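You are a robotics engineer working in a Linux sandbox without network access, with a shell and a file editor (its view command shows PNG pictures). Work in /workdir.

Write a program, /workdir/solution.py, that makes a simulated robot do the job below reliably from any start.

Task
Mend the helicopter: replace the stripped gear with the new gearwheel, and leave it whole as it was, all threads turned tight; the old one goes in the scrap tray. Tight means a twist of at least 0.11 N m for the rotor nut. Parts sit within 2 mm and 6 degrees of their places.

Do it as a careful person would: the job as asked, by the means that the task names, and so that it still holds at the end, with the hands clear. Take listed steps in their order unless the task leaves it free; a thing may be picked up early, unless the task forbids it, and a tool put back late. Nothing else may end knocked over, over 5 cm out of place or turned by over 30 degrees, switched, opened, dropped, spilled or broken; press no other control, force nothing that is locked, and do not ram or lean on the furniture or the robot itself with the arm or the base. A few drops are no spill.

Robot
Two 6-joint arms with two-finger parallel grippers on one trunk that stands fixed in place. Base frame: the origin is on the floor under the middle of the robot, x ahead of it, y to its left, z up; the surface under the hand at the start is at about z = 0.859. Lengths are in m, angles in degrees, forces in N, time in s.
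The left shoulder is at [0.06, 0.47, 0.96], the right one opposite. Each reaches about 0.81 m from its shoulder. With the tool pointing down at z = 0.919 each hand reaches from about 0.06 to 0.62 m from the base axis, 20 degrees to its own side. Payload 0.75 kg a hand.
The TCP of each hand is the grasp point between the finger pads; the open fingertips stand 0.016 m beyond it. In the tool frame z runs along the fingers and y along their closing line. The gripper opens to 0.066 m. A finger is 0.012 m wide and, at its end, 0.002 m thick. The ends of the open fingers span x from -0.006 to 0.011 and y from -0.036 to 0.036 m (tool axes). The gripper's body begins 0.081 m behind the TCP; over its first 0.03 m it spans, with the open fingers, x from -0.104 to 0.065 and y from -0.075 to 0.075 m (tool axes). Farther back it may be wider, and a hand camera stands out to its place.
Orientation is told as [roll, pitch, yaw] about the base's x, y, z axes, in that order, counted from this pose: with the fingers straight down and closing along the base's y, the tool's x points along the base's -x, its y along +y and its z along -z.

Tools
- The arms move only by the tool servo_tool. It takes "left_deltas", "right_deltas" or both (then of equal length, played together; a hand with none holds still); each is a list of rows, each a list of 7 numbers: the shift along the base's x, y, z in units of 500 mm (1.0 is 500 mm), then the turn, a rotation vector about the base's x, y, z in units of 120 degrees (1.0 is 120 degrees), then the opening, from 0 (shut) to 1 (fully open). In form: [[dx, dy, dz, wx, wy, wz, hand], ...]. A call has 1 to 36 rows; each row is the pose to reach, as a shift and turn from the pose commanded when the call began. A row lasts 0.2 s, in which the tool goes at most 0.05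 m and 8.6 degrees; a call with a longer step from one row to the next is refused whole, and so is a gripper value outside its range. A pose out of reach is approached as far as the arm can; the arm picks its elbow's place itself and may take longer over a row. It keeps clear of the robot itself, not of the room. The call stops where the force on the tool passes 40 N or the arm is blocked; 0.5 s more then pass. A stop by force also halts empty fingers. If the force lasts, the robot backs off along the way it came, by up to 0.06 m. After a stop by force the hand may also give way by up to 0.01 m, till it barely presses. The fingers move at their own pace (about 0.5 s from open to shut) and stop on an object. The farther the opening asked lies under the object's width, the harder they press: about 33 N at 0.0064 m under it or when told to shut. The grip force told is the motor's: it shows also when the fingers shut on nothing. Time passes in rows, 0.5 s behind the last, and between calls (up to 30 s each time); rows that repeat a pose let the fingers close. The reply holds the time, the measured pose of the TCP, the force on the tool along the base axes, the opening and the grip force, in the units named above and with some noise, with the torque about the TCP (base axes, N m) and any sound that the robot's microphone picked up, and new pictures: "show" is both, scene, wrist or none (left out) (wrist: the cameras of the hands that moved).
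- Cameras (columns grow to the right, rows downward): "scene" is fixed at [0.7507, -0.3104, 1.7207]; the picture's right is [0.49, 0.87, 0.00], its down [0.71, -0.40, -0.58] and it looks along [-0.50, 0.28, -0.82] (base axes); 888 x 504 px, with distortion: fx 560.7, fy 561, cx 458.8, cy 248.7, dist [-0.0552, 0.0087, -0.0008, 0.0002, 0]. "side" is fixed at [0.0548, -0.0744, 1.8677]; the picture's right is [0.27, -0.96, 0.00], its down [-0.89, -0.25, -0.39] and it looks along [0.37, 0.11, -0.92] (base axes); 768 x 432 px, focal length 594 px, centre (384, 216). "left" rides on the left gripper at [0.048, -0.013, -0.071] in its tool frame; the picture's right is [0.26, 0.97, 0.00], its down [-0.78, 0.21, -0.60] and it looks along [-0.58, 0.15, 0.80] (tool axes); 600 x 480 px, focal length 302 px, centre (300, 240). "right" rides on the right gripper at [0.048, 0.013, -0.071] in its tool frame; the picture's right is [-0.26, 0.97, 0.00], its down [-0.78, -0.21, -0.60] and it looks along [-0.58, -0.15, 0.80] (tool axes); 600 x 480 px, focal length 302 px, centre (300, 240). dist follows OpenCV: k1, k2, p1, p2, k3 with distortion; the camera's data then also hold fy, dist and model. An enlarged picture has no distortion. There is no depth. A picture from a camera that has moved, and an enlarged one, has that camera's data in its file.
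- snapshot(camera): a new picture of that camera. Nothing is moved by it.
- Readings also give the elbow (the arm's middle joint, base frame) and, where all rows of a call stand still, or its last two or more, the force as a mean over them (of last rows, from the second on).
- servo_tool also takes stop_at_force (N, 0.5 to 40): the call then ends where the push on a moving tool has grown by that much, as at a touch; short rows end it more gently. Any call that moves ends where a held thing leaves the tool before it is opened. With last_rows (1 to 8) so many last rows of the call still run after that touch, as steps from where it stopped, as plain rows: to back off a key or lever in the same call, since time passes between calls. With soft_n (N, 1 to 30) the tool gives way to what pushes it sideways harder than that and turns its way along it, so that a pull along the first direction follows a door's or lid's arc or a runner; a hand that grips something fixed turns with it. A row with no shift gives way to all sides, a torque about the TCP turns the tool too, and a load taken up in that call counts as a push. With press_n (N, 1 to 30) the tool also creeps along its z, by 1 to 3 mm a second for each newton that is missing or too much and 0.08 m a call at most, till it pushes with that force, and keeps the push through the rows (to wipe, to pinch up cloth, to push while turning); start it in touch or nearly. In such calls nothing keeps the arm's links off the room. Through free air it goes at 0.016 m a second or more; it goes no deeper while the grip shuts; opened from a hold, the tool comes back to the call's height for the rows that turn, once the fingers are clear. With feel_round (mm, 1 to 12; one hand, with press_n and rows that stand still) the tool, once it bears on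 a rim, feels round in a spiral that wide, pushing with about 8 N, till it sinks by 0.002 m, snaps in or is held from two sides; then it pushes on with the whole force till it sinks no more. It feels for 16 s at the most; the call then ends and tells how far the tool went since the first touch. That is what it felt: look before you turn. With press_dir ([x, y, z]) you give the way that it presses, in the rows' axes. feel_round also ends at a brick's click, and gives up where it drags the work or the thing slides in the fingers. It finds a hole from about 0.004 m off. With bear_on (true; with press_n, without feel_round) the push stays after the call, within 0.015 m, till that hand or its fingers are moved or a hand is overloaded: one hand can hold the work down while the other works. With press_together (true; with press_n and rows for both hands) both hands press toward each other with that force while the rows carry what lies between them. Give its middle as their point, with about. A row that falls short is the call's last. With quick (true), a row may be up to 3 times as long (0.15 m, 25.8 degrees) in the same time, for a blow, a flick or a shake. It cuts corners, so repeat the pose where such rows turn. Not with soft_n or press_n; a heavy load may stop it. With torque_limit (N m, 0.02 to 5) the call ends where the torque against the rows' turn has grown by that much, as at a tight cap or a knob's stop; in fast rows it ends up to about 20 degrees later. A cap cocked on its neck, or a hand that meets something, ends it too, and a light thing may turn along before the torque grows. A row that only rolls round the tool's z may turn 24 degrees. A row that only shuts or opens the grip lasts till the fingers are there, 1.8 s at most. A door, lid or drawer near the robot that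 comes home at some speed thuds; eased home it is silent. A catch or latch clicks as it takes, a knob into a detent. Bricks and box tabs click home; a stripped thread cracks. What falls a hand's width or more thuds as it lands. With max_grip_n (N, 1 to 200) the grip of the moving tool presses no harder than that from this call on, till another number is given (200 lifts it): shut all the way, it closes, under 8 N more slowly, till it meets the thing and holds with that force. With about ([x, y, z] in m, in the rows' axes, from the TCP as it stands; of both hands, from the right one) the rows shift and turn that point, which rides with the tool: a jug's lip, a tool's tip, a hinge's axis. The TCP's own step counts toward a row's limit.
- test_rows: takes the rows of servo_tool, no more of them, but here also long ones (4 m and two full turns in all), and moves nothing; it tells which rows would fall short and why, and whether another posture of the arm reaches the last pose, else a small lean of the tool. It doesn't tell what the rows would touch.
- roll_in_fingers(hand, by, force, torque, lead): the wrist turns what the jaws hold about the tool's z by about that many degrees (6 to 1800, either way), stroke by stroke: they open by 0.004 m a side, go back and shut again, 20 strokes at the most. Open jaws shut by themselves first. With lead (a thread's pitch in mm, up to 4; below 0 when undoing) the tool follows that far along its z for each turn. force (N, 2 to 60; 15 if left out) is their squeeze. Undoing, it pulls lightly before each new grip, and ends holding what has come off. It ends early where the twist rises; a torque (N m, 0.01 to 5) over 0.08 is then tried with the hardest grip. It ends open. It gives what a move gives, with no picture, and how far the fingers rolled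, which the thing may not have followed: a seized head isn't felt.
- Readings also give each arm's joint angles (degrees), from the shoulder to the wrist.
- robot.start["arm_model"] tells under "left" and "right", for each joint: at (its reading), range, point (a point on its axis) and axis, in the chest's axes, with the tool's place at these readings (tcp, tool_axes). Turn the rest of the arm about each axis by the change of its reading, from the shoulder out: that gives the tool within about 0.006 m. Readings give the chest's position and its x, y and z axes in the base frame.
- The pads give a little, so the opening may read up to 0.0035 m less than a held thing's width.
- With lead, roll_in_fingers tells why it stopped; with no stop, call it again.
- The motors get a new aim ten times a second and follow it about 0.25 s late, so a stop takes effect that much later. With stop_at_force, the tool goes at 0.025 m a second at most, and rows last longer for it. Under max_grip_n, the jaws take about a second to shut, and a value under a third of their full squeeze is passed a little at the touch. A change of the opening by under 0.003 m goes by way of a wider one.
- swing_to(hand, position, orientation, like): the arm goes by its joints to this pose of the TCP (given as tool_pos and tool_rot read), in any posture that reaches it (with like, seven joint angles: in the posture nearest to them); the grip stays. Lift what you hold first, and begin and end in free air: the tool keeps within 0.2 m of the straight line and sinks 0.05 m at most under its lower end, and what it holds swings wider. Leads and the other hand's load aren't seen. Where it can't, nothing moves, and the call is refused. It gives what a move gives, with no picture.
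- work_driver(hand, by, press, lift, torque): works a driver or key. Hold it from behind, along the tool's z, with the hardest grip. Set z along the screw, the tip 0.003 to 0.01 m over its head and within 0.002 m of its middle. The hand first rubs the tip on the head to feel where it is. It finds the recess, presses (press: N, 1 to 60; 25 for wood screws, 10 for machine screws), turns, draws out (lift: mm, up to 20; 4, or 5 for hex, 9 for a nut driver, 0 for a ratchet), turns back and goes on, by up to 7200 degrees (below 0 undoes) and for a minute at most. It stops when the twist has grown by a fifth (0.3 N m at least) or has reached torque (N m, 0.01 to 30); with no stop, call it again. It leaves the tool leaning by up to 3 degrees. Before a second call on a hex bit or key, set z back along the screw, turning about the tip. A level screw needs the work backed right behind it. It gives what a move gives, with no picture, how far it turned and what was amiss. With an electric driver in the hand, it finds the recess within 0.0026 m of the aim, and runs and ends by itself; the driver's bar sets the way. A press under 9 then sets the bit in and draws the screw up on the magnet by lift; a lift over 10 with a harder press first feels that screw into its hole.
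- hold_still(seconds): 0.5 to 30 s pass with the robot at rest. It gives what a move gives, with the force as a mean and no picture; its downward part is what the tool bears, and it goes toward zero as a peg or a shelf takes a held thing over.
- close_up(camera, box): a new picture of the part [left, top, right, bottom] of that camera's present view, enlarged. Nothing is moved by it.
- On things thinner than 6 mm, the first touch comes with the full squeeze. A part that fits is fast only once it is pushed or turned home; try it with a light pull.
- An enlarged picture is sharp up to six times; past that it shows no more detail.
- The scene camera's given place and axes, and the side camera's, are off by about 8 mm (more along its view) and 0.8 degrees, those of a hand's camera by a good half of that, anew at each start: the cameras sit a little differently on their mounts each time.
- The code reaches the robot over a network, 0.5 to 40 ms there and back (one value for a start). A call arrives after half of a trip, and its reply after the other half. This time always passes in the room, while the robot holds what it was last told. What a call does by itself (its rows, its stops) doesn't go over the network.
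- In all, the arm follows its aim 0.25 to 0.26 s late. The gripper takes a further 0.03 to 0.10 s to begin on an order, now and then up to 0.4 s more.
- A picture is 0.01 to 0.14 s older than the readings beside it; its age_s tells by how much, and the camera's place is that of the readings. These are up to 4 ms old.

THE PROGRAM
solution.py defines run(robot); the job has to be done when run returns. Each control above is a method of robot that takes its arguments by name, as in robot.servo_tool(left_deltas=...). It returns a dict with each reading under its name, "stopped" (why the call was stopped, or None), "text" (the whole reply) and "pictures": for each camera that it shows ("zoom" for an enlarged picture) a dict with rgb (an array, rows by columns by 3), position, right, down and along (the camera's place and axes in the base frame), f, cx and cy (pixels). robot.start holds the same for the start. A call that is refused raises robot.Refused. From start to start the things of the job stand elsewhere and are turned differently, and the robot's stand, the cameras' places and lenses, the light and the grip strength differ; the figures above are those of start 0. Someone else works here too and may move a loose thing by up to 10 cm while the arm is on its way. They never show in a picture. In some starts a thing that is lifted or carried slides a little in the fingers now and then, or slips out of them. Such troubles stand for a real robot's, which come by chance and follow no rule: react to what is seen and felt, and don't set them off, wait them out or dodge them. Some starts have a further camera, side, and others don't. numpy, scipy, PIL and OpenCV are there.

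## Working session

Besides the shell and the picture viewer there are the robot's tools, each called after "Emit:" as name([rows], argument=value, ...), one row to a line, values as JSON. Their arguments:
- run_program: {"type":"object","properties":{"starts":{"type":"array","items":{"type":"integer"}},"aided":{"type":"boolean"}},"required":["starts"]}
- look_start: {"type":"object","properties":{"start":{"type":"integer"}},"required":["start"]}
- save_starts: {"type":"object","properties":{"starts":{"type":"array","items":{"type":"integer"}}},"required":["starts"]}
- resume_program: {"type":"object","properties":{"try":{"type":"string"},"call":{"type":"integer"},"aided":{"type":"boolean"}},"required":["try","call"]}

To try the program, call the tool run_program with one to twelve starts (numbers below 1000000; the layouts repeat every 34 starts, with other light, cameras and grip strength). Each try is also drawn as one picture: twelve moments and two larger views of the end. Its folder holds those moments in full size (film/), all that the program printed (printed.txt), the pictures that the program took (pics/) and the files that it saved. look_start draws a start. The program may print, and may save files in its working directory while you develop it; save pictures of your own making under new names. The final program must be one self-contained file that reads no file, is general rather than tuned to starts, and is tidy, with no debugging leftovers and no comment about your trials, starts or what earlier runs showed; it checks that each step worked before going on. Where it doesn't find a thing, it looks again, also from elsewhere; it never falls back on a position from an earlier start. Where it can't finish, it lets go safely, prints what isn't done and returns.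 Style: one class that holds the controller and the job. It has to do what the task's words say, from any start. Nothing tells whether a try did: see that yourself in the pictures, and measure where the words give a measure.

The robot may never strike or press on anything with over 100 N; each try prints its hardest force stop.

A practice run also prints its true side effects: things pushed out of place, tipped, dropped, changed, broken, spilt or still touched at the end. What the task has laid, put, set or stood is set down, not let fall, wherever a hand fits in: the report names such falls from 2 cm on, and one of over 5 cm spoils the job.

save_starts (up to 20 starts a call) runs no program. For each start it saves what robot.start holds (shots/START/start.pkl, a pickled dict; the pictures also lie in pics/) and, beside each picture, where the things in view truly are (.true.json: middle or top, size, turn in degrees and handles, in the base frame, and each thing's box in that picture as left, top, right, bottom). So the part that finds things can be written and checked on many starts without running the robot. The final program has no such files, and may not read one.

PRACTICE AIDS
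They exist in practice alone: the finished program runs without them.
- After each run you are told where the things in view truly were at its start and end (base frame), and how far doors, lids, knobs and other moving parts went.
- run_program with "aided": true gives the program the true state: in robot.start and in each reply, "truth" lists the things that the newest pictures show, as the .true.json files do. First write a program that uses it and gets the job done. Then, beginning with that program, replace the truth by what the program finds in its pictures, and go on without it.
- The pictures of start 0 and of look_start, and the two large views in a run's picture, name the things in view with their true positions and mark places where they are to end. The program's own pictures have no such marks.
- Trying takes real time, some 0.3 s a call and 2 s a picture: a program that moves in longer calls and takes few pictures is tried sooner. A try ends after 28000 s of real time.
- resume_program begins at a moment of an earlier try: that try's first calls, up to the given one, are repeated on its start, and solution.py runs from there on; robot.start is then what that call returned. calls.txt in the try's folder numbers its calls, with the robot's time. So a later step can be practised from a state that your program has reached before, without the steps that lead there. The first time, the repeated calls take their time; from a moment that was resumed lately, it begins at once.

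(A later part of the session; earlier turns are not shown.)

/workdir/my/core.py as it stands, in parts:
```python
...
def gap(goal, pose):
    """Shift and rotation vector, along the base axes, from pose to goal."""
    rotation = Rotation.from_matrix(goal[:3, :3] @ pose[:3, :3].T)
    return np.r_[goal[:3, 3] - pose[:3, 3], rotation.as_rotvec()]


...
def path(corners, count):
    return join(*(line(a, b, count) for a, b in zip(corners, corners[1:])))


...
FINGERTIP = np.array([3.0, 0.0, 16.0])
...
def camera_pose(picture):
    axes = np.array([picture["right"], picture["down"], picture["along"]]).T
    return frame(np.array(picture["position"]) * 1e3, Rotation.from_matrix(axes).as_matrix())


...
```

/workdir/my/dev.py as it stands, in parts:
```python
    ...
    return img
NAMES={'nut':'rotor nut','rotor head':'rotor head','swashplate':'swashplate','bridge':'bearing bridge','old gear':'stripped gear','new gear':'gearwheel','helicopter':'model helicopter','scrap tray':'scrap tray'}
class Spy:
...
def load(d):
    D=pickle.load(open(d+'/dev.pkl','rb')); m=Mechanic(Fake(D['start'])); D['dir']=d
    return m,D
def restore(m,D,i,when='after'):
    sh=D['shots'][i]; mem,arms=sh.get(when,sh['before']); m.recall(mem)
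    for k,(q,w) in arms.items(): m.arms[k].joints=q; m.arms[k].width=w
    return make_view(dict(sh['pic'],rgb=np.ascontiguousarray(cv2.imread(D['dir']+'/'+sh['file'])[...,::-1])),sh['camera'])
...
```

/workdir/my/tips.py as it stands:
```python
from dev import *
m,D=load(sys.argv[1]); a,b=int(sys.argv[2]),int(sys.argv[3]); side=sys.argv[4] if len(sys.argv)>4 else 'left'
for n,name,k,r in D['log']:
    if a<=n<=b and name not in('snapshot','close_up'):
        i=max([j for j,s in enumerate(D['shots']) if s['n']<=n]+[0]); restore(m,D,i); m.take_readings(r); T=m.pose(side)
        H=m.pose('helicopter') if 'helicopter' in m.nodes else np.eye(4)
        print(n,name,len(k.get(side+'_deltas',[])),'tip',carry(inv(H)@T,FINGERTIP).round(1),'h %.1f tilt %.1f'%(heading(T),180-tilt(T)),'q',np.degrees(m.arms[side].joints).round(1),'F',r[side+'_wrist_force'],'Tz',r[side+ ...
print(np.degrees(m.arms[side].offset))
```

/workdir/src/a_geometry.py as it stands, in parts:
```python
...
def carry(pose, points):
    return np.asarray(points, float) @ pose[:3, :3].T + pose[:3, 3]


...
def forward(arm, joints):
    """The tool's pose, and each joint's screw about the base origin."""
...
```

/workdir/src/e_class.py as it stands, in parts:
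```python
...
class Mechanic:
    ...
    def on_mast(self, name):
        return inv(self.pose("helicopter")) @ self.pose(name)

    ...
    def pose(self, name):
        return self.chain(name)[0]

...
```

```bash
cd /workdir && for s in 0 32 19; do echo == $s; tail -n 32 runs/016_start$s/trace.txt | cut -c1-185; done; grep -h STOPPED runs/0*/trace.txt | cut -d' ' -f2- | sed 's/[0-9]\+/N/g' | sort | uniq -c
```

```text
== 0
123   see#21 helicopter in None True [0.53] [440.3 124.  868.6] h 0.3 t 0.0 [0.445, 0.045, 0.938] -89.0 0
123   see#21 nut in helicopter True [0.6] [ -0.1   0.  136.9] h 0.0 t 0.1 [0.443, 0.123, 1.012] -139.0 0
123   settle True 0 [ 0.1  0.9 -0.6]
124   shut tip [  2.9    0.06 141.74] yaw 167.8 tilt 0.3 F [7.5, -6.5, 3.0] Tz 0.02 w 24.7 g 23.2 
128   roll 300 tip [  0.22  -2.45 140.06] yaw 107.1 tilt 0.8 F [-2.0, 2.4, 7.0] Tz -0.09 w 23.0 g 25.4 
130   push miss [-0.5  0.2 -0.7] foot [ -0.9   0.1 143.8] h -0.1 tip [ -0.26  -2.08 147.25] yaw 107.3 tilt 0.6 F [-9.8, 8.0, -5.2] Tz 0.03 w 23.0 g 25.9 
131   see#22 nut in left True [0.48] [ 0.1  0.1 18.3] h 107.1 t 177.7 [0.443, 0.123, 1.02] 176.0 0
131   see#22 helicopter in None True [0.48] [439.3 125.4 868.4] h 1.6 t 0.0 [0.445, 0.046, 0.938] -89.0 0
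132 STEP lay_aside nut t=206
132 spot ('left', 'nut') [ 90. 236.] -118
136   see#24 nut in left True [0.5] [-0.4  0.1 18.6] h 107.1 t 178.4 [0.526, 0.362, 0.889] 57.0 1
137   push miss [ 0.4 -0.3  1.6] foot [ 89.9 236.2  -1.4] h -119.9 tip [ 86.58 236.87   1.19] yaw -11.2 tilt 1.5 F [2.3, 0.6, 5.9] Tz -0.05 w 23.0 g 25.6 
141   see#25 nut in None True [0.72] [522.1 363.9 867.7] h -118.4 t 0.0 [0.525, 0.362, 0.874] 57.0 0
141 grip ('left', 'nut') (350, 0)
144   see#26 nut in None True [0.83] [521.8 364.2 867.6] h -118.4 t 0.0 [0.525, 0.362, 0.874] 57.0 0
146   see#27 nut in None True [0.66] [522.1 364.1 867.5] h -118.4 t 0.0 [0.525, 0.362, 0.874] 57.0 0
147   settle True 0 [ 0.3  0.5 -0.8]
148   shut tip [ 86.46 238.69   3.72] yaw -9.5 tilt 0.2 F [1.4, -1.1, 4.6] Tz -0.09 w 23.3 g 22.9 
149   push miss [0.7 0.3 0.6] foot [ 90.6 238.4   8. ] h -120.0 tip [ 87.12 239.08  12.36] yaw -9.5 tilt 0.4 F [1.7, 0.3, -4.1] Tz -0.11 w 23.3 g 23.1 
150   push miss [0.8 0.4 0.4] foot [ 90.7 238.5  29.7] h -119.9 tip [ 87.16 239.15  34.13] yaw -9.5 tilt 0.5 F [1.0, -0.6, -4.7] Tz 0.06 w 23.3 g 23.3 
151   see#28 nut in left True [0.58] [-0.9  0.3 20. ] h 108.9 t 179.6 [0.526, 0.364, 0.905] 57.0 0
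154   see#30 nut in left True [0.53] [-0.9  0.2 19.9] h 108.8 t 179.8 [0.441, 0.123, 1.038] 24.0 0
154   see#30 helicopter in None True [0.49] [438.8 124.8 868.7] h 1.5 t 0.0 [0.445, 0.046, 0.938] -89.0 0
156   settle True 1 [-0.6  0.1  0.3]
157   push miss [-0.2 -0.2  4.7] foot [ -0.1  -0.3 139.2] h -152.7 tip [ -2.98   2.19 142.96] yaw -42.2 tilt 0.4 F [9.8, -9.3, 5.7] Tz -0.07 w 23.3 g 22.2 
158   see#32 nut in left True [0.56] [-0.7  0.2 19.9] h 108.8 t 179.8 [0.441, 0.122, 1.015] 25.0 1
158   see#32 helicopter in None True [0.49] [439.2 125.9 868.7] h 1.6 t 0.0 [0.445, 0.046, 0.938] -89.0 0
159 foot [ -0.81  -1.62 139.81] 0.7529825395963595
162   roll 150 tip [ -1.23  -5.08 142.55] yaw 106.6 tilt 0.6 F [1.8, -4.0, 10.5] Tz -0.13 w 23.3 g 23.1 
164   see#34 helicopter in None True [0.43, 0.43] [439.9 125.3 868.8] h 1.8 t 0.0 [0.445, 0.046, 0.938] -89.0 0
164   see#34 nut in helicopter False [0.13, 0.13] [  0.1   0.  137.5] h -0.0 t 0.0 [0.44, 0.121, 1.016] 173.0 3
167   see#35 nut in None True [0.0, 0.0, 0.4, 0.0, 0.07] [526.4  96.  868. ] h -0.0 t 0.0 [0.41, 0.153, 1.071] 24.0 4
== 32
127   shut tip [  2.55  -0.14 142.52] yaw 166.3 tilt 0.3 F [-7.6, 7.0, 0.3] Tz 0.13 w 24.7 g 23.8 
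131   roll 300 tip [  0.76  -2.3  142.65] yaw 105.6 tilt 0.0 F [-2.6, 3.1, 7.8] Tz -0.11 w 24.6 g 23.9 
136   roll -299 tip [  2.94  -0.95 143.46] yaw 167.0 tilt 0.3 F [4.0, -4.4, 1.4] Tz 0.1 w 35.6 g 0.0 
137   see#26 helicopter in None True [0.52] [435.2 114.4 868.5] h -2.8 t 0.0 [0.441, 0.046, 0.938] -92.0 0
137   see#26 nut in helicopter True [0.59] [  0.   0. 137.] h -0.0 t 0.1 [0.443, 0.124, 1.012] -154.0 0
137   settle True 0 [ 0.1 -0.3  0.8]
138   shut tip [  2.25   0.22 143.67] yaw 166.5 tilt 0.2 F [-7.3, 6.4, -0.5] Tz 0.05 w 24.7 g 24.3 
142   roll 300 tip [  0.8   -3.41 141.51] yaw 105.6 tilt 0.3 F [5.5, -3.9, 11.6] Tz -0.11 w 23.1 g 24.0 
144   push miss [-0.5  0.4 -1.2] foot [ -0.6   0.3 143.3] h 0.0 tip [  0.61  -3.36 147.49] yaw 105.5 tilt 0.3 F [-11.7, 10.7, -5.9] Tz 0.04 w 23.1 g 23.6 
145   see#27 nut in left True [0.48] [-1.1  0.1 20.8] h 108.3 t 178.3 [0.443, 0.124, 1.019] 127.0 0
145   see#27 helicopter in None True [0.47, 0.46] [434.4 114.8 868.4] h -2.8 t 0.1 [0.44, 0.046, 0.938] -92.0 0
146 STEP lay_aside nut t=241
146 spot ('left', 'nut') [ 95. 235.] -123
150   see#29 nut in left True [0.5] [-1.   0.1 21.3] h 108.3 t 178.7 [0.544, 0.357, 0.887] 9.0 1
151   push miss [ 0.9 -0.5  3. ] foot [ 95.5 234.6  -0. ] h -120.4 tip [ 91.46 235.35   5.18] yaw -14.7 tilt 1.6 F [4.1, -0.8, 11.2] Tz 0.11 w 23.1 g 24.3 
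155   see#30 nut in None True [0.72] [541.1 345.3 867.9] h -123.2 t 0.0 [0.543, 0.355, 0.874] 8.0 0
155 grip ('left', 'nut') (350, 0)
158   see#31 nut in None True [0.83] [541.  345.1 867.8] h -123.2 t 0.0 [0.543, 0.355, 0.874] 8.0 0
160   see#32 nut in None True [0.67] [540.8 345.5 867.8] h -123.2 t 0.0 [0.543, 0.355, 0.874] 8.0 0
162   settle True 1 [ 0.7 -0.2  0.4]
163   shut tip [ 93.46 234.6    5.77] yaw -10.1 tilt 0.2 F [10.8, -2.8, 0.4] Tz -0.03 w 23.6 g 23.6 
164   push miss [-0.5  0.4 -0.8] foot [ 94.8 234.7   7.1] h -120.7 tip [ 92.97 234.97  12.99] yaw -10.1 tilt 0.1 F [0.6, 1.1, -4.8] Tz -0.07 w 23.6 g 24.1 
165   push miss [ 0.3 -1.2 -0.3] foot [ 95.5 233.2  29.6] h -120.6 tip [ 93.69 233.41  35.49] yaw -10.1 tilt 0.2 F [0.5, -0.6, -4.1] Tz -0.09 w 23.6 g 23.8 
166   see#33 nut in left True [0.62] [ 0.8  0.1 20.9] h 113.2 t 179.9 [0.544, 0.354, 0.904] 11.0 0
169   see#35 nut in left True [0.53] [ 1.1  0.  20.4] h 113.2 t 179.4 [0.441, 0.122, 1.037] -23.0 1
169   see#35 helicopter in None True [0.48] [434.5 116.  867.9] h -2.8 t 0.0 [0.44, 0.046, 0.938] -92.0 0
175   settle False 5 [-1.3 -0.3 -3. ]
176   push miss [-0.6 -0.2  3.9] foot [ -0.5  -0.3 138.4] h -154.2 tip [ -1.84   0.94 142.51] yaw -43.9 tilt 0.6 F [11.5, -10.6, 6.8] Tz -0.09 w 23.6 g 24.2 
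177   see#37 nut in left True [0.63] [ 1.2  0.  20.2] h 113.2 t 179.5 [0.442, 0.124, 1.012] -23.0 0
177   see#37 helicopter in None True [0.51] [434.  116.1 867.8] h -2.8 t 0.0 [0.44, 0.047, 0.938] -92.0 0
178 foot [ -0.2    0.06 138.34] 0.46545233923690016
180 STOPPED stopped in row 6 (left hand): the held thing left the tool; the commanded pose is now the measured one
== 19
111   shut tip [  2.42  -0.95 141.35] yaw 166.9 tilt 0.4 F [6.5, -7.4, 1.9] Tz 0.05 w 24.3 g 24.4 
115   roll 300 tip [  0.66  -2.99 141.78] yaw 106.2 tilt 0.5 F [2.5, -3.5, 13.2] Tz -0.13 w 24.2 g 24.3 
120   roll -300 tip [  2.09  -0.71 141.98] yaw 167.0 tilt 0.6 F [-0.2, -0.5, -0.6] Tz 0.05 w 35.6 g 0.0 
121   see#21 helicopter in None True [0.51] [388.7 161.9 868.5] h -0.4 t 0.1 [0.395, 0.09, 0.938] -90.0 0
121   see#21 nut in helicopter True [0.56] [ -0.   -0.  136.8] h 0.0 t 0.1 [0.395, 0.168, 1.012] -153.0 0
121   settle True 0 [-0.6  0.5 -0.4]
122   shut tip [  1.68  -0.18 142.04] yaw 166.9 tilt 0.6 F [-4.4, 4.5, 0.1] Tz 0.02 w 24.9 g 25.1 
126   roll 300 tip [ -0.2   -1.81 141.39] yaw 106.1 tilt 0.6 F [-2.9, 2.7, 7.0] Tz -0.11 w 24.4 g 24.3 
128   push miss [-0.1  0.3 -0.9] foot [ -1.    0.1 143.6] h -0.1 tip [ -0.45  -1.68 147.6 ] yaw 106.2 tilt 0.7 F [-3.5, 2.7, -3.5] Tz 0.02 w 24.4 g 24.4 
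129   see#22 nut in left True [0.54] [ 0.9  0.1 20.6] h 106.8 t 178.4 [0.394, 0.168, 1.018] 144.0 0
129   see#22 helicopter in None True [0.48] [387.8 162.3 868.6] h -0.1 t 0.1 [0.394, 0.091, 0.938] -90.0 0
130 STEP lay_aside nut t=201
130 spot ('left', 'nut') [ 80. 238.] -120
134   see#24 nut in left True [0.55] [ 0.7  0.2 20.8] h 106.8 t 178.6 [0.469, 0.408, 0.888] 24.0 1
135   push miss [ 0.2 -0.8  3. ] foot [ 79.8 237.1  -0. ] h -120.5 tip [ 77.4  237.38   4.69] yaw -13.9 tilt 1.4 F [0.9, 0.5, 11.3] Tz 0.04 w 24.4 g 24.6 
139   see#25 nut in None True [0.74] [468.3 399.1 867.8] h -120.6 t 0.0 [0.47, 0.405, 0.874] 23.0 0
139 grip ('left', 'nut') (350, 0)
142   see#26 nut in None True [0.83] [468.  398.5 867.7] h -120.6 t 0.0 [0.47, 0.405, 0.874] 23.0 0
144   see#27 nut in None True [0.7] [468.7 399.3 867.8] h -120.6 t 0.0 [0.47, 0.405, 0.874] 23.0 0
147   settle True 2 [ 0.5 -0.2 -0.4]
148   shut tip [ 77.81 237.     5.28] yaw -9.4 tilt 0.4 F [4.1, -1.1, -1.3] Tz 0.09 w 24.2 g 24.0 
149   push miss [ 0.2 -1.1  1.1] foot [ 80.4 235.4   8.9] h -120.3 tip [ 78.04 235.8   14.43] yaw -9.3 tilt 0.6 F [0.0, -0.8, -4.9] Tz 0.0 w 24.2 g 24.1 
150   push miss [ 0.  -0.6  0.8] foot [ 80.2 235.9  30.5] h -120.3 tip [ 77.84 236.34  36.03] yaw -9.2 tilt 0.6 F [0.3, -0.9, -4.7] Tz 0.01 w 24.2 g 23.7 
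151   see#28 nut in left True [0.69] [ 0.6  0.4 21.9] h 111.2 t 179.6 [0.47, 0.404, 0.905] 23.0 0
154   see#30 nut in left True [0.6] [ 0.8  0.4 21.8] h 111.2 t 179.8 [0.393, 0.167, 1.04] -11.0 0
154   see#30 helicopter in None True [0.47] [387.8 162.6 868.2] h -0.2 t 0.0 [0.394, 0.091, 0.938] -90.0 0
161   settle False 6 [-0.4 -0.6  3. ]
162   push miss [ 0.7 -0.5  1.9] foot [  0.9  -0.6 136.4] h -154.3 tip [ -0.97   0.54 142.03] yaw -43.4 tilt 0.7 F [3.5, -3.6, 11.2] Tz -0.08 w 23.2 g 21.6 
163   see#32 nut in left True [0.54] [ 0.7  0.4 21.2] h 111.2 t 179.5 [0.394, 0.168, 1.012] -22.0 0
163   see#32 helicopter in None True [0.49] [388.1 162.2 868.1] h -0.2 t 0.0 [0.395, 0.09, 0.938] -90.0 0
164 foot [  0.43  -0.31 136.75] 0.973928827332785
167 STOPPED stopped in row 2 (left hand): the held thing left the tool; the commanded pose is now the measured one
      5 STOPPED stopped in row N (left hand): the force on the tool passed its limit at N N (the readings are from after the stop); the commanded pose is now the measured one
      3 STOPPED stopped in row N (left hand): the held thing left the tool; the commanded pose is now the measured one
```

```bash
cd /workdir && python3 my/tips.py runs/016_start19 160 170; python3 my/tips.py runs/016_start32 174 183; python3 - <<'E'
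import sys; sys.path.insert(0,'my')
from dev import *
for d in ('016_start19','016_start32'):
    m,D=load('runs/'+d)
    for n,name,k,r in D['log'][-4:]:
        print(n,name,len(k.get('left_deltas',[])),r['text'][:700].replace('\n',' | '))
        for t in r.get('truth') or []:
            if t['name'] in('rotor nut','model helicopter','rotor head'): print('    ',t)
E
```

```text
160 servo_tool 3 tip [ -2.3   0.9 158.1] h -43.4 tilt 0.6 q [43.4 18.5 69.  -2.4 92.2  0.5] F [-6.6, 6.5, -4.0] Tz -0.02 w 24.2
161 servo_tool 7 tip [ -2.2   0.6 154.7] h -43.3 tilt 0.9 q [43.4 18.  70.4 -2.4 90.6  0.6] F [6.8, -7.2, 3.1] Tz -0.02 w 24.2
162 servo_tool 13 tip [ -1.    0.5 142. ] h -43.4 tilt 0.7 q [43.5 18.2 72.5 -2.7 88.4  0.6] F [3.5, -3.6, 11.2] Tz -0.08 w 23.2
165 servo_tool 3 tip [ -1.2   1.1 141.1] h -43.4 tilt 0.6 q [43.4 18.2 72.5 -2.7 88.4  0.6] F [-4.0, 3.0, 8.2] Tz 0.0 w 23.2
166 servo_tool 6 tip [ -5.1  -8.3 136.2] h 68.3 tilt 0.6 q [ 44.1  18.5  73.1  -2.3  87.9 112.9] F [-1.5, -2.4, 3.7] Tz -0.13 w 14.5
167 servo_tool 2 tip [ -2.   -7.1 135.6] h 94.7 tilt 0.4 q [ 44.   18.6  73.   -2.6  87.9 139.2] F [-4.3, 3.6, -2.8] Tz 0.05 w 0.3
168 hold_still 0 tip [ -2.1  -7.4 135.6] h 94.4 tilt 0.4 q [ 44.   18.6  73.   -2.6  87.9 138.9] F [-1.2, 0.9, -0.6] Tz 0.11 w 0.3
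[-0.4  -0.24 -0.14  3.03  0.82 -0.94]
174 servo_tool 4 tip [ -3.    1.2 147.6] h -43.7 tilt 1.3 q [ 43.3  36.5  41.3  -2.4 102.9   1.6] F [-11.4, 9.8, -5.9] Tz 0.07 w 23.6
175 servo_tool 4 tip [ -2.5   0.8 147.2] h -44.0 tilt 1.1 q [ 43.3  36.4  41.5  -2.4 102.5   1.3] F [7.9, -7.9, 1.4] Tz 0.08 w 23.6
176 servo_tool 8 tip [ -1.8   0.9 142.5] h -43.9 tilt 0.6 q [ 43.3  35.5  43.9  -2.4 100.5   1.4] F [11.5, -10.6, 6.8] Tz -0.09 w 23.6
179 servo_tool 3 tip [ -1.5   1.3 142.3] h -43.9 tilt 0.3 q [ 43.2  35.2  44.5  -2.3 100.    1.4] F [-1.9, 1.6, 7.5] Tz 0.04 w 23.3
180 servo_tool 6 tip [ -4.5  -8.9 136. ] h 67.4 tilt 1.2 q [ 43.9  36.   44.4  -2.1 100.1 113.4] F [3.6, -3.1, 2.4] Tz 0.1 w 0.3
181 hold_still 0 tip [ -4.5  -8.9 135.9] h 67.4 tilt 1.2 q [ 43.9  36.   44.4  -2.1 100.1 113.4] F [3.6, -4.6, 1.9] Tz 0.11 w 0.3
[ 0.22  0.2  -0.67  2.45  1.14 -1.87]
165 servo_tool 3 clock: 260.1 | left_tool_pos: [0.3959, 0.165, 1.023] | left_tool_rot: [2.7, -1.0, -42.9] | left_wrist_force: [-4.0, 3.0, 8.2] | left_wrist_torque: [0.02, -0.04, 0.0] | left_width: 0.0232 | left_grip_force: 21.0 | left_joint angles: [43.5, 18.2, 0.0, 72.5, -2.7, 88.3, 0.6] | left_elbow: [0.1676, 0.3641, 1.227] | right_tool_pos: [0.2961, -0.5797, 1.144] | right_tool_rot: [0.2, 0.7, -24.9] | right_wrist_force: [-0.9, 0.7, 0.8] | right_wrist_torque: [0.03, -0.01, -0.03] | right_width: 0.0659 | right_grip_force: 0.0 | right_joint angles: [-25.1, -16.2, 0.0, 91.0, 0.2, 106.0, -0.2] | right_elbow: [0.0363, -0.4583, 1.2667] | left joints allow a turn about the tool's z of: [170.0, -170.0] | chest position: [-0.0001, -0.0, 0.9599] | ches
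     {'name': 'rotor head', 'centre': [0.394, 0.168, 0.985], 'size': [0.352, 0.156, 0.03], 'yaw': -90.0, 'tilt': 0, 'foot_top_z': [0.97, 1.0]}
     {'name': 'rotor nut', 'centre': [0.394, 0.168, 1.012], 'size': [0.026, 0.026, 0.013], 'yaw': -22.0, 'tilt': 0, 'foot_top_z': [1.006, 1.019]}
     {'name': 'model helicopter', 'centre': [0.395, 0.09, 0.938], 'size': [0.418, 0.085, 0.141], 'yaw': -90.0, 'tilt': 0, 'foot_top_z': [0.868, 1.009]}
166 servo_tool 6 clock: 262.3 | left_tool_pos: [0.3911, 0.1605, 1.0179] | left_tool_rot: [-1.4, -2.0, 68.8] | left_wrist_force: [-1.5, -2.4, 3.7] | left_wrist_torque: [0.07, -0.03, -0.13] | left_width: 0.0145 | left_grip_force: 20.1 | left_joint angles: [44.1, 18.5, 0.0, 73.0, -2.4, 88.0, 112.9] | left_elbow: [0.1675, 0.3624, 1.2238] | right_tool_pos: [0.2961, -0.5797, 1.144] | right_tool_rot: [0.2, 0.7, -24.9] | right_wrist_force: [0.6, 0.1, 0.1] | right_wrist_torque: [-0.01, 0.0, 0.03] | right_width: 0.0659 | right_grip_force: 0.2 | right_joint angles: [-25.1, -16.2, 0.0, 91.0, 0.2, 106.0, -0.2] | right_elbow: [0.0363, -0.4583, 1.2667] | left joints allow a turn about the tool's z of: [280.0, -60.0] | chest position: [-0.0, -0.0, 0.9599] | che
     {'name': 'rotor head', 'centre': [0.397, 0.177, 0.985], 'size': [0.352, 0.156, 0.03], 'yaw': -39.0, 'tilt': 0, 'foot_top_z': [0.969, 1.001]}
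     {'name': 'rotor nut', 'centre': [0.397, 0.177, 1.013], 'size': [0.026, 0.026, 0.013], 'yaw': 21.0, 'tilt': 0, 'foot_top_z': [1.006, 1.019]}
     {'name': 'model helicopter', 'centre': [0.454, 0.124, 0.939], 'size': [0.418, 0.085, 0.141], 'yaw': -43.0, 'tilt': 0, 'foot_top_z': [0.867, 1.011]}
167 servo_tool 2 clock: 263.4 | left_tool_pos: [0.3928, 0.1618, 1.0174] | left_tool_rot: [-2.3, -1.4, 95.2] | left_wrist_force: [-4.3, 3.6, -2.8] | left_wrist_torque: [-0.03, -0.12, 0.05] | left_width: 0.0003 | left_grip_force: 21.7 | left_joint angles: [44.0, 18.6, 0.0, 73.1, -2.7, 87.9, 139.2] | left_elbow: [0.1684, 0.3641, 1.2263] | right_tool_pos: [0.2961, -0.5797, 1.144] | right_tool_rot: [0.2, 0.7, -24.9] | right_wrist_force: [-0.5, 0.4, 0.8] | right_wrist_torque: [-0.03, 0.03, 0.01] | right_width: 0.0659 | right_grip_force: 0.1 | right_joint angles: [-25.1, -16.2, 0.0, 91.0, 0.2, 106.0, -0.2] | right_elbow: [0.0363, -0.4583, 1.2667] | left joints allow a turn about the tool's z of: [310.0, -30.0] | chest position: [-0.0, 0.0001, 0.9599]
     {'name': 'rotor head', 'centre': [0.391, 0.184, 0.987], 'size': [0.352, 0.156, 0.03], 'yaw': -39.0, 'tilt': 1, 'foot_top_z': [0.967, 1.006]}
     {'name': 'rotor nut', 'centre': [0.391, 0.185, 1.014], 'size': [0.026, 0.026, 0.013], 'yaw': 0.0, 'tilt': 1, 'foot_top_z': [1.007, 1.021]}
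     {'name': 'model helicopter', 'centre': [0.449, 0.13, 0.942], 'size': [0.418, 0.085, 0.141], 'yaw': -43.0, 'tilt': 1, 'foot_top_z': [0.866, 1.017]}
168 hold_still 0 clock: 265.0 | left_tool_pos: [0.3927, 0.1615, 1.0174] | left_tool_rot: [-2.3, -1.4, 94.9] | left_wrist_force: [-1.2, 0.9, -0.6] | left_mean force: [-1.65, 1.31, -0.88] | left_wrist_torque: [0.12, 0.03, 0.11] | left_width: 0.0003 | left_grip_force: 22.0 | left_joint angles: [44.0, 18.6, 0.0, 73.1, -2.6, 87.9, 138.9] | left_elbow: [0.1684, 0.3641, 1.2263] | right_tool_pos: [0.2961, -0.5797, 1.144] | right_tool_rot: [0.2, 0.7, -24.9] | right_wrist_force: [-0.6, 0.5, -0.1] | right_mean force: [-0.14, -0.22, 0.03] | right_wrist_torque: [-0.01, -0.01, 0.0] | right_width: 0.0659 | right_grip_force: 0.1 | right_joint angles: [-25.1, -16.2, 0.0, 91.0, 0.2, 106.0, -0.2] | right_elbow: [0.0363, -0.4583, 1.2667] | chest position: [-0.0, 0.
     {'name': 'rotor head', 'centre': [0.391, 0.184, 0.987], 'size': [0.352, 0.156, 0.03], 'yaw': -39.0, 'tilt': 1, 'foot_top_z': [0.967, 1.006]}
     {'name': 'rotor nut', 'centre': [0.391, 0.185, 1.014], 'size': [0.026, 0.026, 0.013], 'yaw': 0.0, 'tilt': 1, 'foot_top_z': [1.007, 1.021]}
     {'name': 'model helicopter', 'centre': [0.449, 0.13, 0.942], 'size': [0.418, 0.085, 0.141], 'yaw': -43.0, 'tilt': 1, 'foot_top_z': [0.866, 1.017]}
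178 close_up 0 2.20 times; it has an f, cx and cy of its own
     {'name': 'rotor head', 'centre': [0.442, 0.125, 0.985], 'size': [0.352, 0.156, 0.03], 'yaw': -92.0, 'tilt': 0, 'foot_top_z': [0.97, 1.0]}
     {'name': 'rotor nut', 'centre': [0.442, 0.124, 1.012], 'size': [0.026, 0.026, 0.013], 'yaw': -23.0, 'tilt': 0, 'foot_top_z': [1.006, 1.019]}
     {'name': 'model helicopter', 'centre': [0.44, 0.047, 0.938], 'size': [0.418, 0.085, 0.141], 'yaw': -92.0, 'tilt': 0, 'foot_top_z': [0.868, 1.009]}
179 servo_tool 3 clock: 295.0 | left_tool_pos: [0.4433, 0.1216, 1.0247] | left_tool_rot: [2.3, -0.4, -41.4] | left_wrist_force: [-1.9, 1.6, 7.5] | left_wrist_torque: [0.06, 0.02, 0.04] | left_width: 0.0233 | left_grip_force: 24.1 | left_joint angles: [43.2, 35.2, 0.0, 44.4, -2.4, 100.0, 1.3] | left_elbow: [0.2219, 0.3181, 1.1674] | right_tool_pos: [0.2961, -0.5797, 1.1441] | right_tool_rot: [0.1, 0.7, -24.9] | right_wrist_force: [-0.2, 0.3, -0.1] | right_wrist_torque: [-0.03, 0.01, 0.0] | right_width: 0.0661 | right_grip_force: 0.2 | right_joint angles: [-24.9, -16.2, 0.0, 90.9, 0.1, 106.0, 0.0] | right_elbow: [0.035, -0.4573, 1.265] | left joints allow a turn about the tool's z of: [170.0, -170.0] | chest position: [0.0001, 0.0002, 0.9599] | ch
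     {'name': 'rotor head', 'centre': [0.442, 0.125, 0.985], 'size': [0.352, 0.156, 0.03], 'yaw': -92.0, 'tilt': 0, 'foot_top_z': [0.97, 1.0]}
     {'name': 'rotor nut', 'centre': [0.442, 0.124, 1.012], 'size': [0.026, 0.026, 0.013], 'yaw': -22.0, 'tilt': 0, 'foot_top_z': [1.006, 1.019]}
     {'name': 'model helicopter', 'centre': [0.44, 0.047, 0.938], 'size': [0.418, 0.085, 0.141], 'yaw': -92.0, 'tilt': 0, 'foot_top_z': [0.868, 1.009]}
180 servo_tool 6 clock: 297.2 | left_tool_pos: [0.4391, 0.1162, 1.0184] | left_tool_rot: [-0.4, -2.1, 69.9] | left_wrist_force: [3.6, -3.1, 2.4] | left_wrist_torque: [0.09, 0.02, 0.1] | left_width: 0.0003 | left_grip_force: 13.2 | left_joint angles: [43.8, 35.9, 0.0, 44.6, -2.1, 100.0, 113.3] | left_elbow: [0.224, 0.3164, 1.168] | right_tool_pos: [0.2961, -0.5797, 1.1441] | right_tool_rot: [0.1, 0.7, -24.9] | right_wrist_force: [-0.4, 0.3, 0.3] | right_wrist_torque: [0.01, -0.03, -0.01] | right_width: 0.0661 | right_grip_force: 0.0 | right_joint angles: [-24.9, -16.2, 0.0, 90.9, 0.1, 106.0, 0.0] | right_elbow: [0.035, -0.4573, 1.265] | left joints allow a turn about the tool's z of: [280.0, -60.0] | chest position: [0.0002, 0.0003, 0.9599] | che
     {'name': 'rotor head', 'centre': [0.45, 0.136, 0.985], 'size': [0.352, 0.156, 0.03], 'yaw': -40.0, 'tilt': 0, 'foot_top_z': [0.97, 1.0]}
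     {'name': 'rotor nut', 'centre': [0.45, 0.136, 1.012], 'size': [0.026, 0.026, 0.013], 'yaw': 10.0, 'tilt': 0, 'foot_top_z': [1.006, 1.019]}
     {'name': 'model helicopter', 'centre': [0.501, 0.077, 0.938], 'size': [0.418, 0.085, 0.141], 'yaw': -49.0, 'tilt': 0, 'foot_top_z': [0.868, 1.009]}
181 hold_still 0 clock: 298.7 | left_tool_pos: [0.4391, 0.1162, 1.0183] | left_tool_rot: [-0.4, -2.1, 69.9] | left_wrist_force: [3.6, -4.6, 1.9] | left_mean force: [3.54, -3.72, 2.13] | left_wrist_torque: [0.06, 0.05, 0.11] | left_width: 0.0003 | left_grip_force: 13.8 | left_joint angles: [43.8, 35.9, 0.0, 44.6, -2.1, 100.0, 113.3] | left_elbow: [0.224, 0.3164, 1.168] | right_tool_pos: [0.2961, -0.5797, 1.1441] | right_tool_rot: [0.1, 0.7, -24.9] | right_wrist_force: [0.2, -0.6, -0.4] | right_mean force: [0.24, -0.06, 0.12] | right_wrist_torque: [0.03, -0.01, -0.02] | right_width: 0.0661 | right_grip_force: 0.1 | right_joint angles: [-24.9, -16.2, 0.0, 90.9, 0.1, 106.0, 0.0] | right_elbow: [0.035, -0.4573, 1.265] | chest position: [0.0002, 0.000
     {'name': 'rotor head', 'centre': [0.45, 0.136, 0.985], 'size': [0.352, 0.156, 0.03], 'yaw': -40.0, 'tilt': 0, 'foot_top_z': [0.97, 1.0]}
     {'name': 'rotor nut', 'centre': [0.45, 0.136, 1.012], 'size': [0.026, 0.026, 0.013], 'yaw': 10.0, 'tilt': 0, 'foot_top_z': [1.006, 1.019]}
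     {'name': 'model helicopter', 'centre': [0.501, 0.077, 0.938], 'size': [0.418, 0.085, 0.141], 'yaw': -49.0, 'tilt': 0, 'foot_top_z': [0.868, 1.009]}
```

View /workdir/runs/016_start19/film.png

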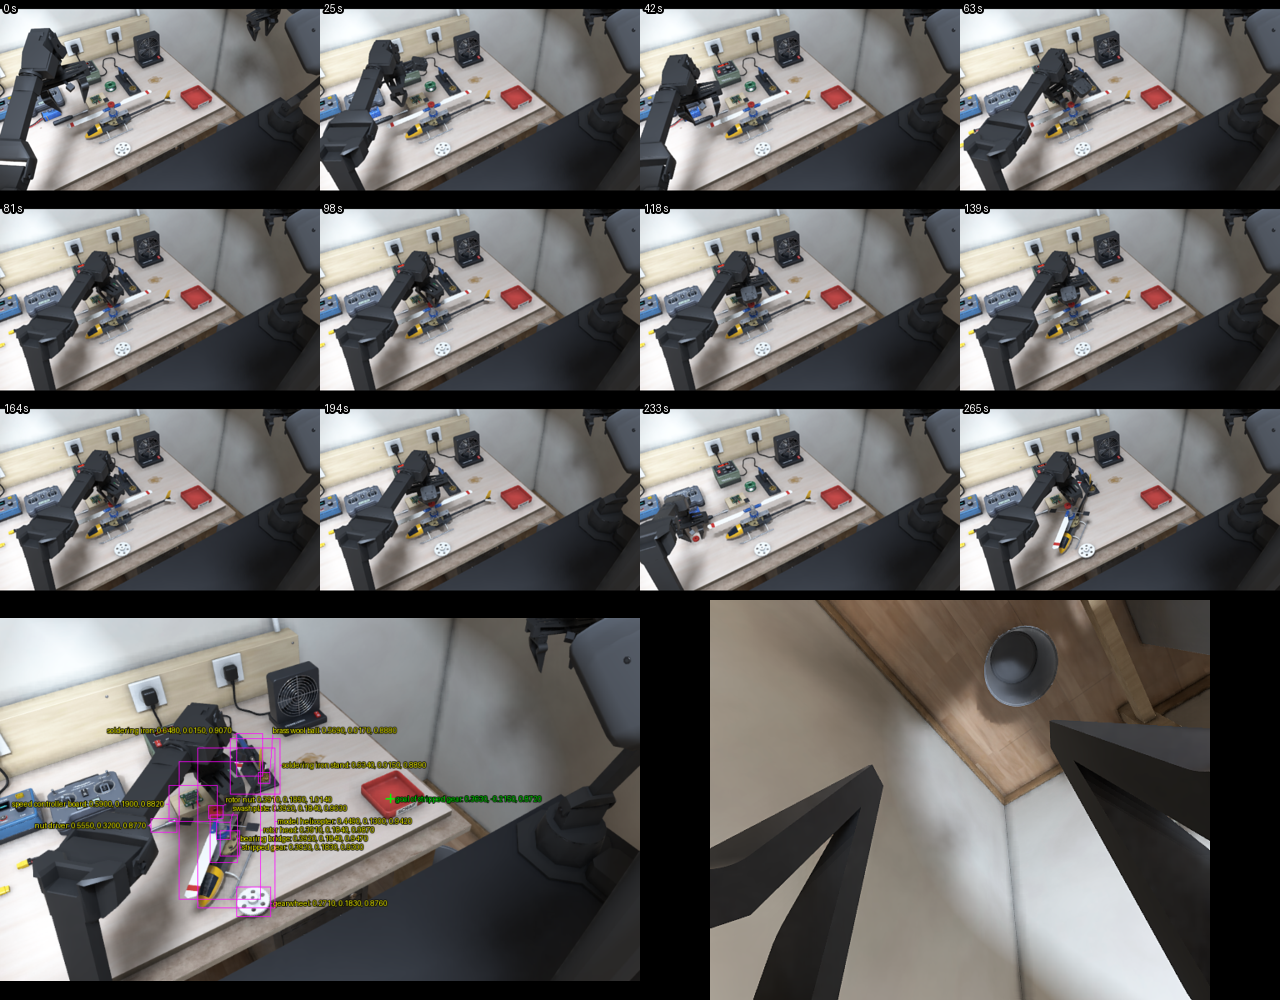

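```bash
cd /workdir && python3 my/dev.py runs/016_start0 2 '[30,31,32,33]'; python3 - <<'E'
import sys; sys.path.insert(0,'my')
from dev import *
m,D=load('runs/016_start0')
for i in range(20,35):
  for w in ('before','after'):
    restore(m,D,i,w); t={x['name']:x['centre'] for x in D['shots'][i]['truth'] if 'centre' in x}
    print(i,w,m.on_mast('nut')[:3,3].round(1),m.on_mast('rotor head')[:3,3].round(1),m.pose('helicopter')[:3,3].round(1),np.degrees(m.arms['left'].offset).round(2),np.array(t.get('rotor nut',[0,0,0]))-t.get('rotor head',[0,0,0]))
E
```

```text
36
20 before [ -0.    0.  136.1] [  0.1  -0.  102.2] [441.2 122.5 868.6] [ 0.18  0.29 -0.57 -0.95  1.75  3.5 ] [0.   0.   0.03]
20 after [ -0.   0. 136.] [  0.1  -0.  102.2] [441.  123.4 868.7] [ 0.16  0.3  -0.57 -0.95  1.75  3.5 ] [0.   0.   0.03]
21 before [  0.    0.  136.9] [  0.1  -0.  102.2] [441.  123.4 868.7] [ 0.16  0.3  -0.57 -0.95  1.75  3.5 ] [0.   0.   0.03]
21 after [ -0.1   0.  136.9] [  0.1  -0.  102.2] [440.2 124.  868.6] [ 0.17  0.31 -0.57 -0.95  1.76  3.51] [0.   0.   0.03]
22 before [ -0.9   0.1 143.8] [  0.1  -0.  102.2] [440.2 124.  868.6] [ 0.17  0.31 -0.57 -0.95  1.76  3.51] [ 0.   -0.    0.04]
22 after [  0.1  -0.3 145.2] [  0.1  -0.  102.2] [439.3 125.4 868.4] [ 0.09  0.29 -0.53 -0.93  1.75  3.52] [ 0.   -0.    0.04]
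23 before [  0.1  -0.3 145.2] [  0.1  -0.  102.2] [439.3 125.4 868.4] [ 0.09  0.29 -0.53 -0.93  1.75  3.52] [ 0.   -0.    0.04]
23 after [  0.    0.1 144.9] [  0.1  -0.  102.2] [439.2 125.1 868.3] [ 0.12  0.29 -0.5  -0.92  1.72  3.54] [ 0.   -0.    0.04]
24 before [ 90.4 236.4  13.6] [  0.1  -0.  102.2] [439.2 125.1 868.2] [ 0.12  0.29 -0.5  -0.92  1.72  3.54] [ 0.08  0.24 -0.1 ]
24 after [ 90.5 236.4  13.5] [  0.1  -0.  102.2] [439.2 125.1 868.2] [ 0.13  0.29 -0.49 -0.92  1.72  3.54] [ 0.08  0.24 -0.1 ]
25 before [ 89.5 236.4   0. ] [  0.1  -0.  102.2] [439.2 125.1 868.2] [ 0.13  0.29 -0.49 -0.92  1.72  3.54] [ 0.08  0.24 -0.11]
25 after [ 89.8 236.4  -0.5] [  0.1  -0.  102.2] [439.2 125.1 868.2] [ 0.14  0.18 -0.51 -0.92  1.77  3.54] [ 0.08  0.24 -0.11]
26 before [ 89.8 236.4  -0.5] [  0.1  -0.  102.2] [439.2 125.1 868.2] [ 0.14  0.18 -0.51 -0.92  1.77  3.54] [ 0.08  0.24 -0.11]
26 after [ 89.5 236.7  -0.5] [  0.1  -0.  102.2] [439.2 125.1 868.2] [ 0.14  0.14 -0.47 -0.88  1.71  3.55] [ 0.08  0.24 -0.11]
27 before [ 89.5 236.7  -0.5] [  0.1  -0.  102.2] [439.2 125.1 868.2] [ 0.14  0.14 -0.47 -0.88  1.71  3.55] [ 0.08  0.24 -0.11]
27 after [ 89.7 236.5  -0.6] [  0.1  -0.  102.2] [439.2 125.1 868.2] [ 0.14  0.08 -0.46 -0.88  1.71  3.55] [ 0.08  0.24 -0.11]
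28 before [ 90.7 238.5  29.7] [  0.1  -0.  102.2] [439.2 125.1 868.2] [ 0.14  0.08 -0.46 -0.88  1.71  3.55] [ 0.08  0.24 -0.08]
28 after [ 91.  238.7  30.1] [  0.1  -0.  102.2] [439.2 125.1 868.2] [ 0.14  0.08 -0.46 -0.88  1.71  3.55] [ 0.08  0.24 -0.08]
29 before [ 91.  238.7  30.1] [  0.1  -0.  102.2] [439.2 125.1 868.2] [ 0.14  0.08 -0.46 -0.88  1.71  3.55] [ 0.08  0.24 -0.08]
29 after [ 91.  238.6  30.3] [  0.1  -0.  102.2] [439.2 125.1 868.2] [ 0.14  0.07 -0.46 -0.88  1.71  3.55] [ 0.08  0.24 -0.08]
30 before [ -1.7  -0.4 164.6] [  0.1  -0.  102.2] [439.2 125.1 868.2] [ 0.14  0.07 -0.46 -0.88  1.71  3.55] [-0.   -0.    0.05]
30 after [ -0.3   1.  162.3] [  0.1  -0.  102.2] [438.8 124.8 868.7] [-0.02  0.26 -0.45 -0.85  1.77  3.58] [-0.   -0.    0.05]
31 before [ -0.3   1.  162.3] [  0.1  -0.  102.2] [438.8 124.8 868.7] [-0.02  0.26 -0.45 -0.85  1.77  3.58] [-0.   -0.    0.05]
31 after [ -0.5   0.8 161.6] [  0.1  -0.  102.2] [438.8 124.7 868.8] [ 0.01  0.33 -0.46 -0.89  1.78  3.58] [-0.   -0.    0.05]
32 before [ -0.1  -0.3 139.2] [  0.1  -0.  102.2] [438.8 124.7 868.8] [ 0.01  0.33 -0.46 -0.89  1.78  3.58] [-0.   -0.    0.03]
32 after [ -0.8  -1.6 139.6] [  0.1  -0.  102.3] [439.2 125.9 868.7] [ 0.03  0.33 -0.52 -0.86  1.82  3.59] [-0.   -0.    0.03]
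33 before [ -0.8  -1.6 139.6] [  0.1  -0.  102.3] [439.2 125.9 868.7] [ 0.03  0.33 -0.52 -0.86  1.82  3.59] [-0.   -0.    0.03]
33 after [ -0.8  -1.6 139.8] [  0.1  -0.  102.2] [439.2 125.8 868.7] [ 0.04  0.32 -0.52 -0.89  1.81  3.57] [-0.   -0.    0.03]
34 before [  0.   -0.  137.5] [  0.1  -0.  102.2] [439.2 125.8 868.7] [ 0.04  0.32 -0.52 -0.89  1.81  3.57] [-0.   -0.    0.03]
34 after [  0.1   0.  137.5] [  0.1  -0.  102.2] [439.9 125.3 868.8] [ 0.05  0.3  -0.52 -0.9   1.79  3.58] [-0.   -0.    0.03]
```

View /workdir/my/m.png

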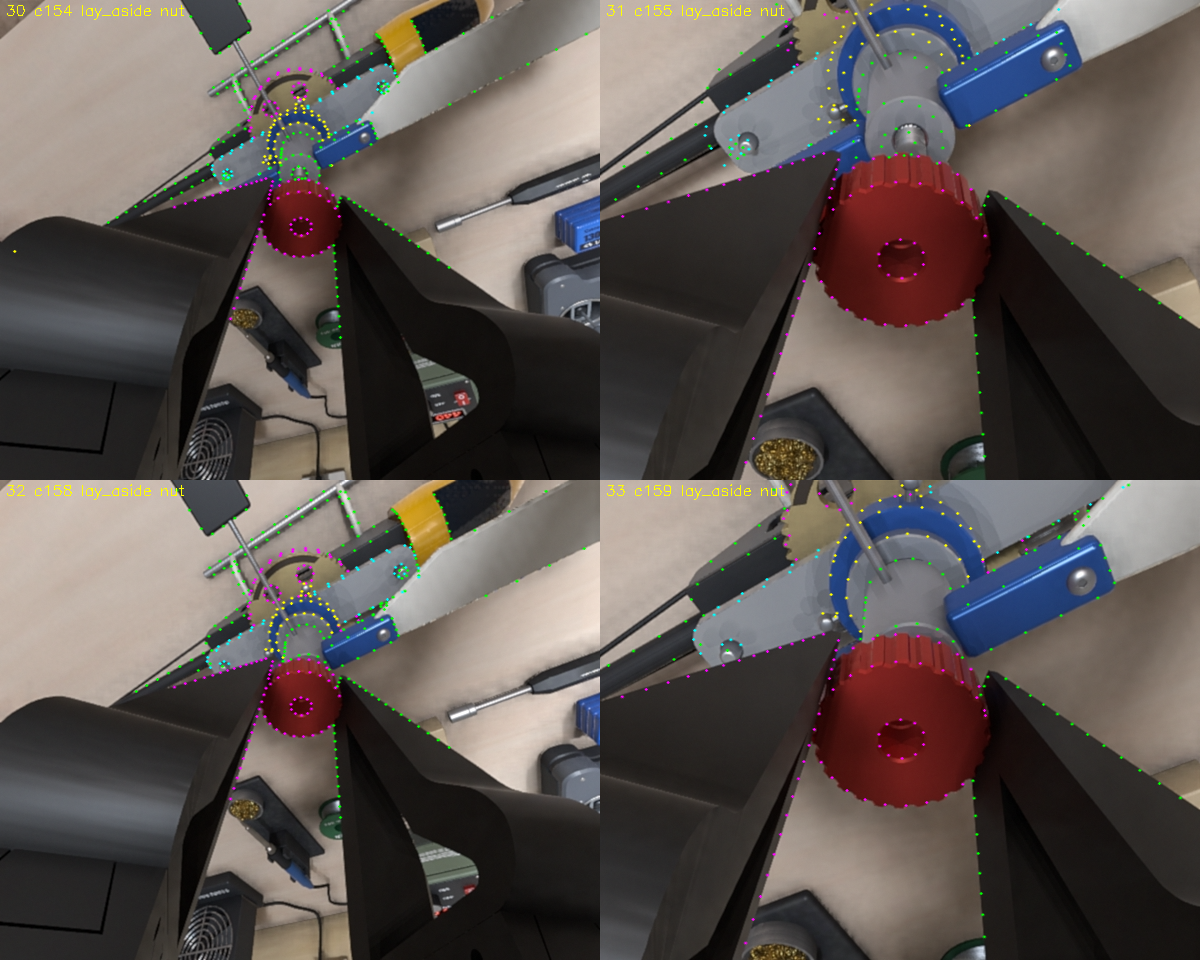

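```bash
cd /workdir && python3 - <<'E'
import sys; sys.path.insert(0,'my')
from dev import *
import glob
m,D=load('runs/016_start0')
for n,name,k,r in D['log'][150:160]: print(n,name,r.get('clock'),r.get('left_tool_pos'),r.get('left_tool_rot'),r.get('left_joint angles'))
print([ (s['n'],s['pic'].get('age_s'),np.round(s['pic']['position'],4)) for s in D['shots'][30:34]])
print(D['log'][153][3]['text']); print(D['log'][153][3].keys())
for d in sorted(glob.glob('runs/016_*')+glob.glob('runs/014_*')):
    m,D=load(d); out=[]; last=None
    L={n:(name,k,r) for n,name,k,r in D['log']}
    for s in D['shots']:
        side=s['camera'].split()[0]
        if side=='scene': continue
        a=m.arms[side]; q=s['before'][1][side][0]
        P=forward(a,q)[0]@a.mount
        g=gap(camera_pose(s['pic']),P); tip=carry(camera_pose(s['pic'])@inv(a.mount),FINGERTIP)-carry(P@inv(a.mount),FINGERTIP)
        out.append((L[s['n']][0]=='close_up',norm(tip)))
    o=np.array(out)
    for z in (0,1): print(d,z,np.percentile(o[o[:,0]==z,1],[50,75,90,100]).round(2) if (o[:,0]==z).any() else '')
E
```

```text
151 snapshot None None None None
152 close_up None None None None
153 servo_tool 243.9 [0.4392, 0.1204, 1.051] [-0.7, -1.0, -46.2] [42.4, 35.8, 0.0, 38.2, 0.8, 105.0, -3.6]
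154 snapshot None None None None
155 close_up None None None None
156 servo_tool 248.9 [0.4389, 0.1199, 1.0356] [-0.7, -1.4, -46.1] [42.4, 34.0, 0.0, 44.4, 0.8, 100.2, -3.6]
157 servo_tool 251.5 [0.4392, 0.1196, 1.0285] [-0.6, -2.1, -45.9] [42.5, 33.0, 0.0, 47.6, 0.7, 97.4, -3.4]
158 snapshot None None None None
159 close_up None None None None
160 servo_tool 253.8 [0.4391, 0.1197, 1.0282] [-0.4, -2.2, -45.9] [42.5, 32.8, 0.0, 47.9, 0.5, 97.1, -3.4]
[(154, 0.127, array([0.4 , 0.15, 1.12])), (155, 0.134, array([0.4 , 0.15, 1.12])), (158, 0.114, array([0.4 , 0.15, 1.1 ])), (159, 0.105, array([0.4 , 0.15, 1.1 ]))]
taken
dict_keys(['stopped', 'text', 'taken', 'truth'])
runs/014_start0 0 [0.75 1.6  1.91 2.11]
runs/014_start0 1 
runs/014_start19 0 [0.98 1.22 1.5  1.66]
runs/014_start19 1 [1.09 1.29 1.4  1.74]
runs/014_start2 0 [0.95 1.61 1.95 2.38]
runs/014_start2 1 [1.27 1.53 1.63 2.57]
runs/014_start31 0 [1.24 1.57 1.85 2.54]
runs/014_start31 1 [1.4  1.6  1.75 2.04]
runs/014_start32 0 [0.54 0.98 1.21 1.47]
runs/014_start32 1 
runs/014_start5 0 [1.3  2.07 2.58 3.05]
runs/014_start5 1 [1.9  2.04 2.25 2.58]
runs/016_start0 0 [0.66 1.65 1.81 2.02]
runs/016_start0 1 [0.62 1.02 1.41 1.67]
runs/016_start19 0 [0.69 1.47 1.71 2.  ]
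runs/016_start19 1 [0.91 1.25 1.39 1.49]
runs/016_start32 0 [0.52 1.08 1.3  1.38]
runs/016_start32 1 [0.45 0.74 1.08 1.3 ]
```

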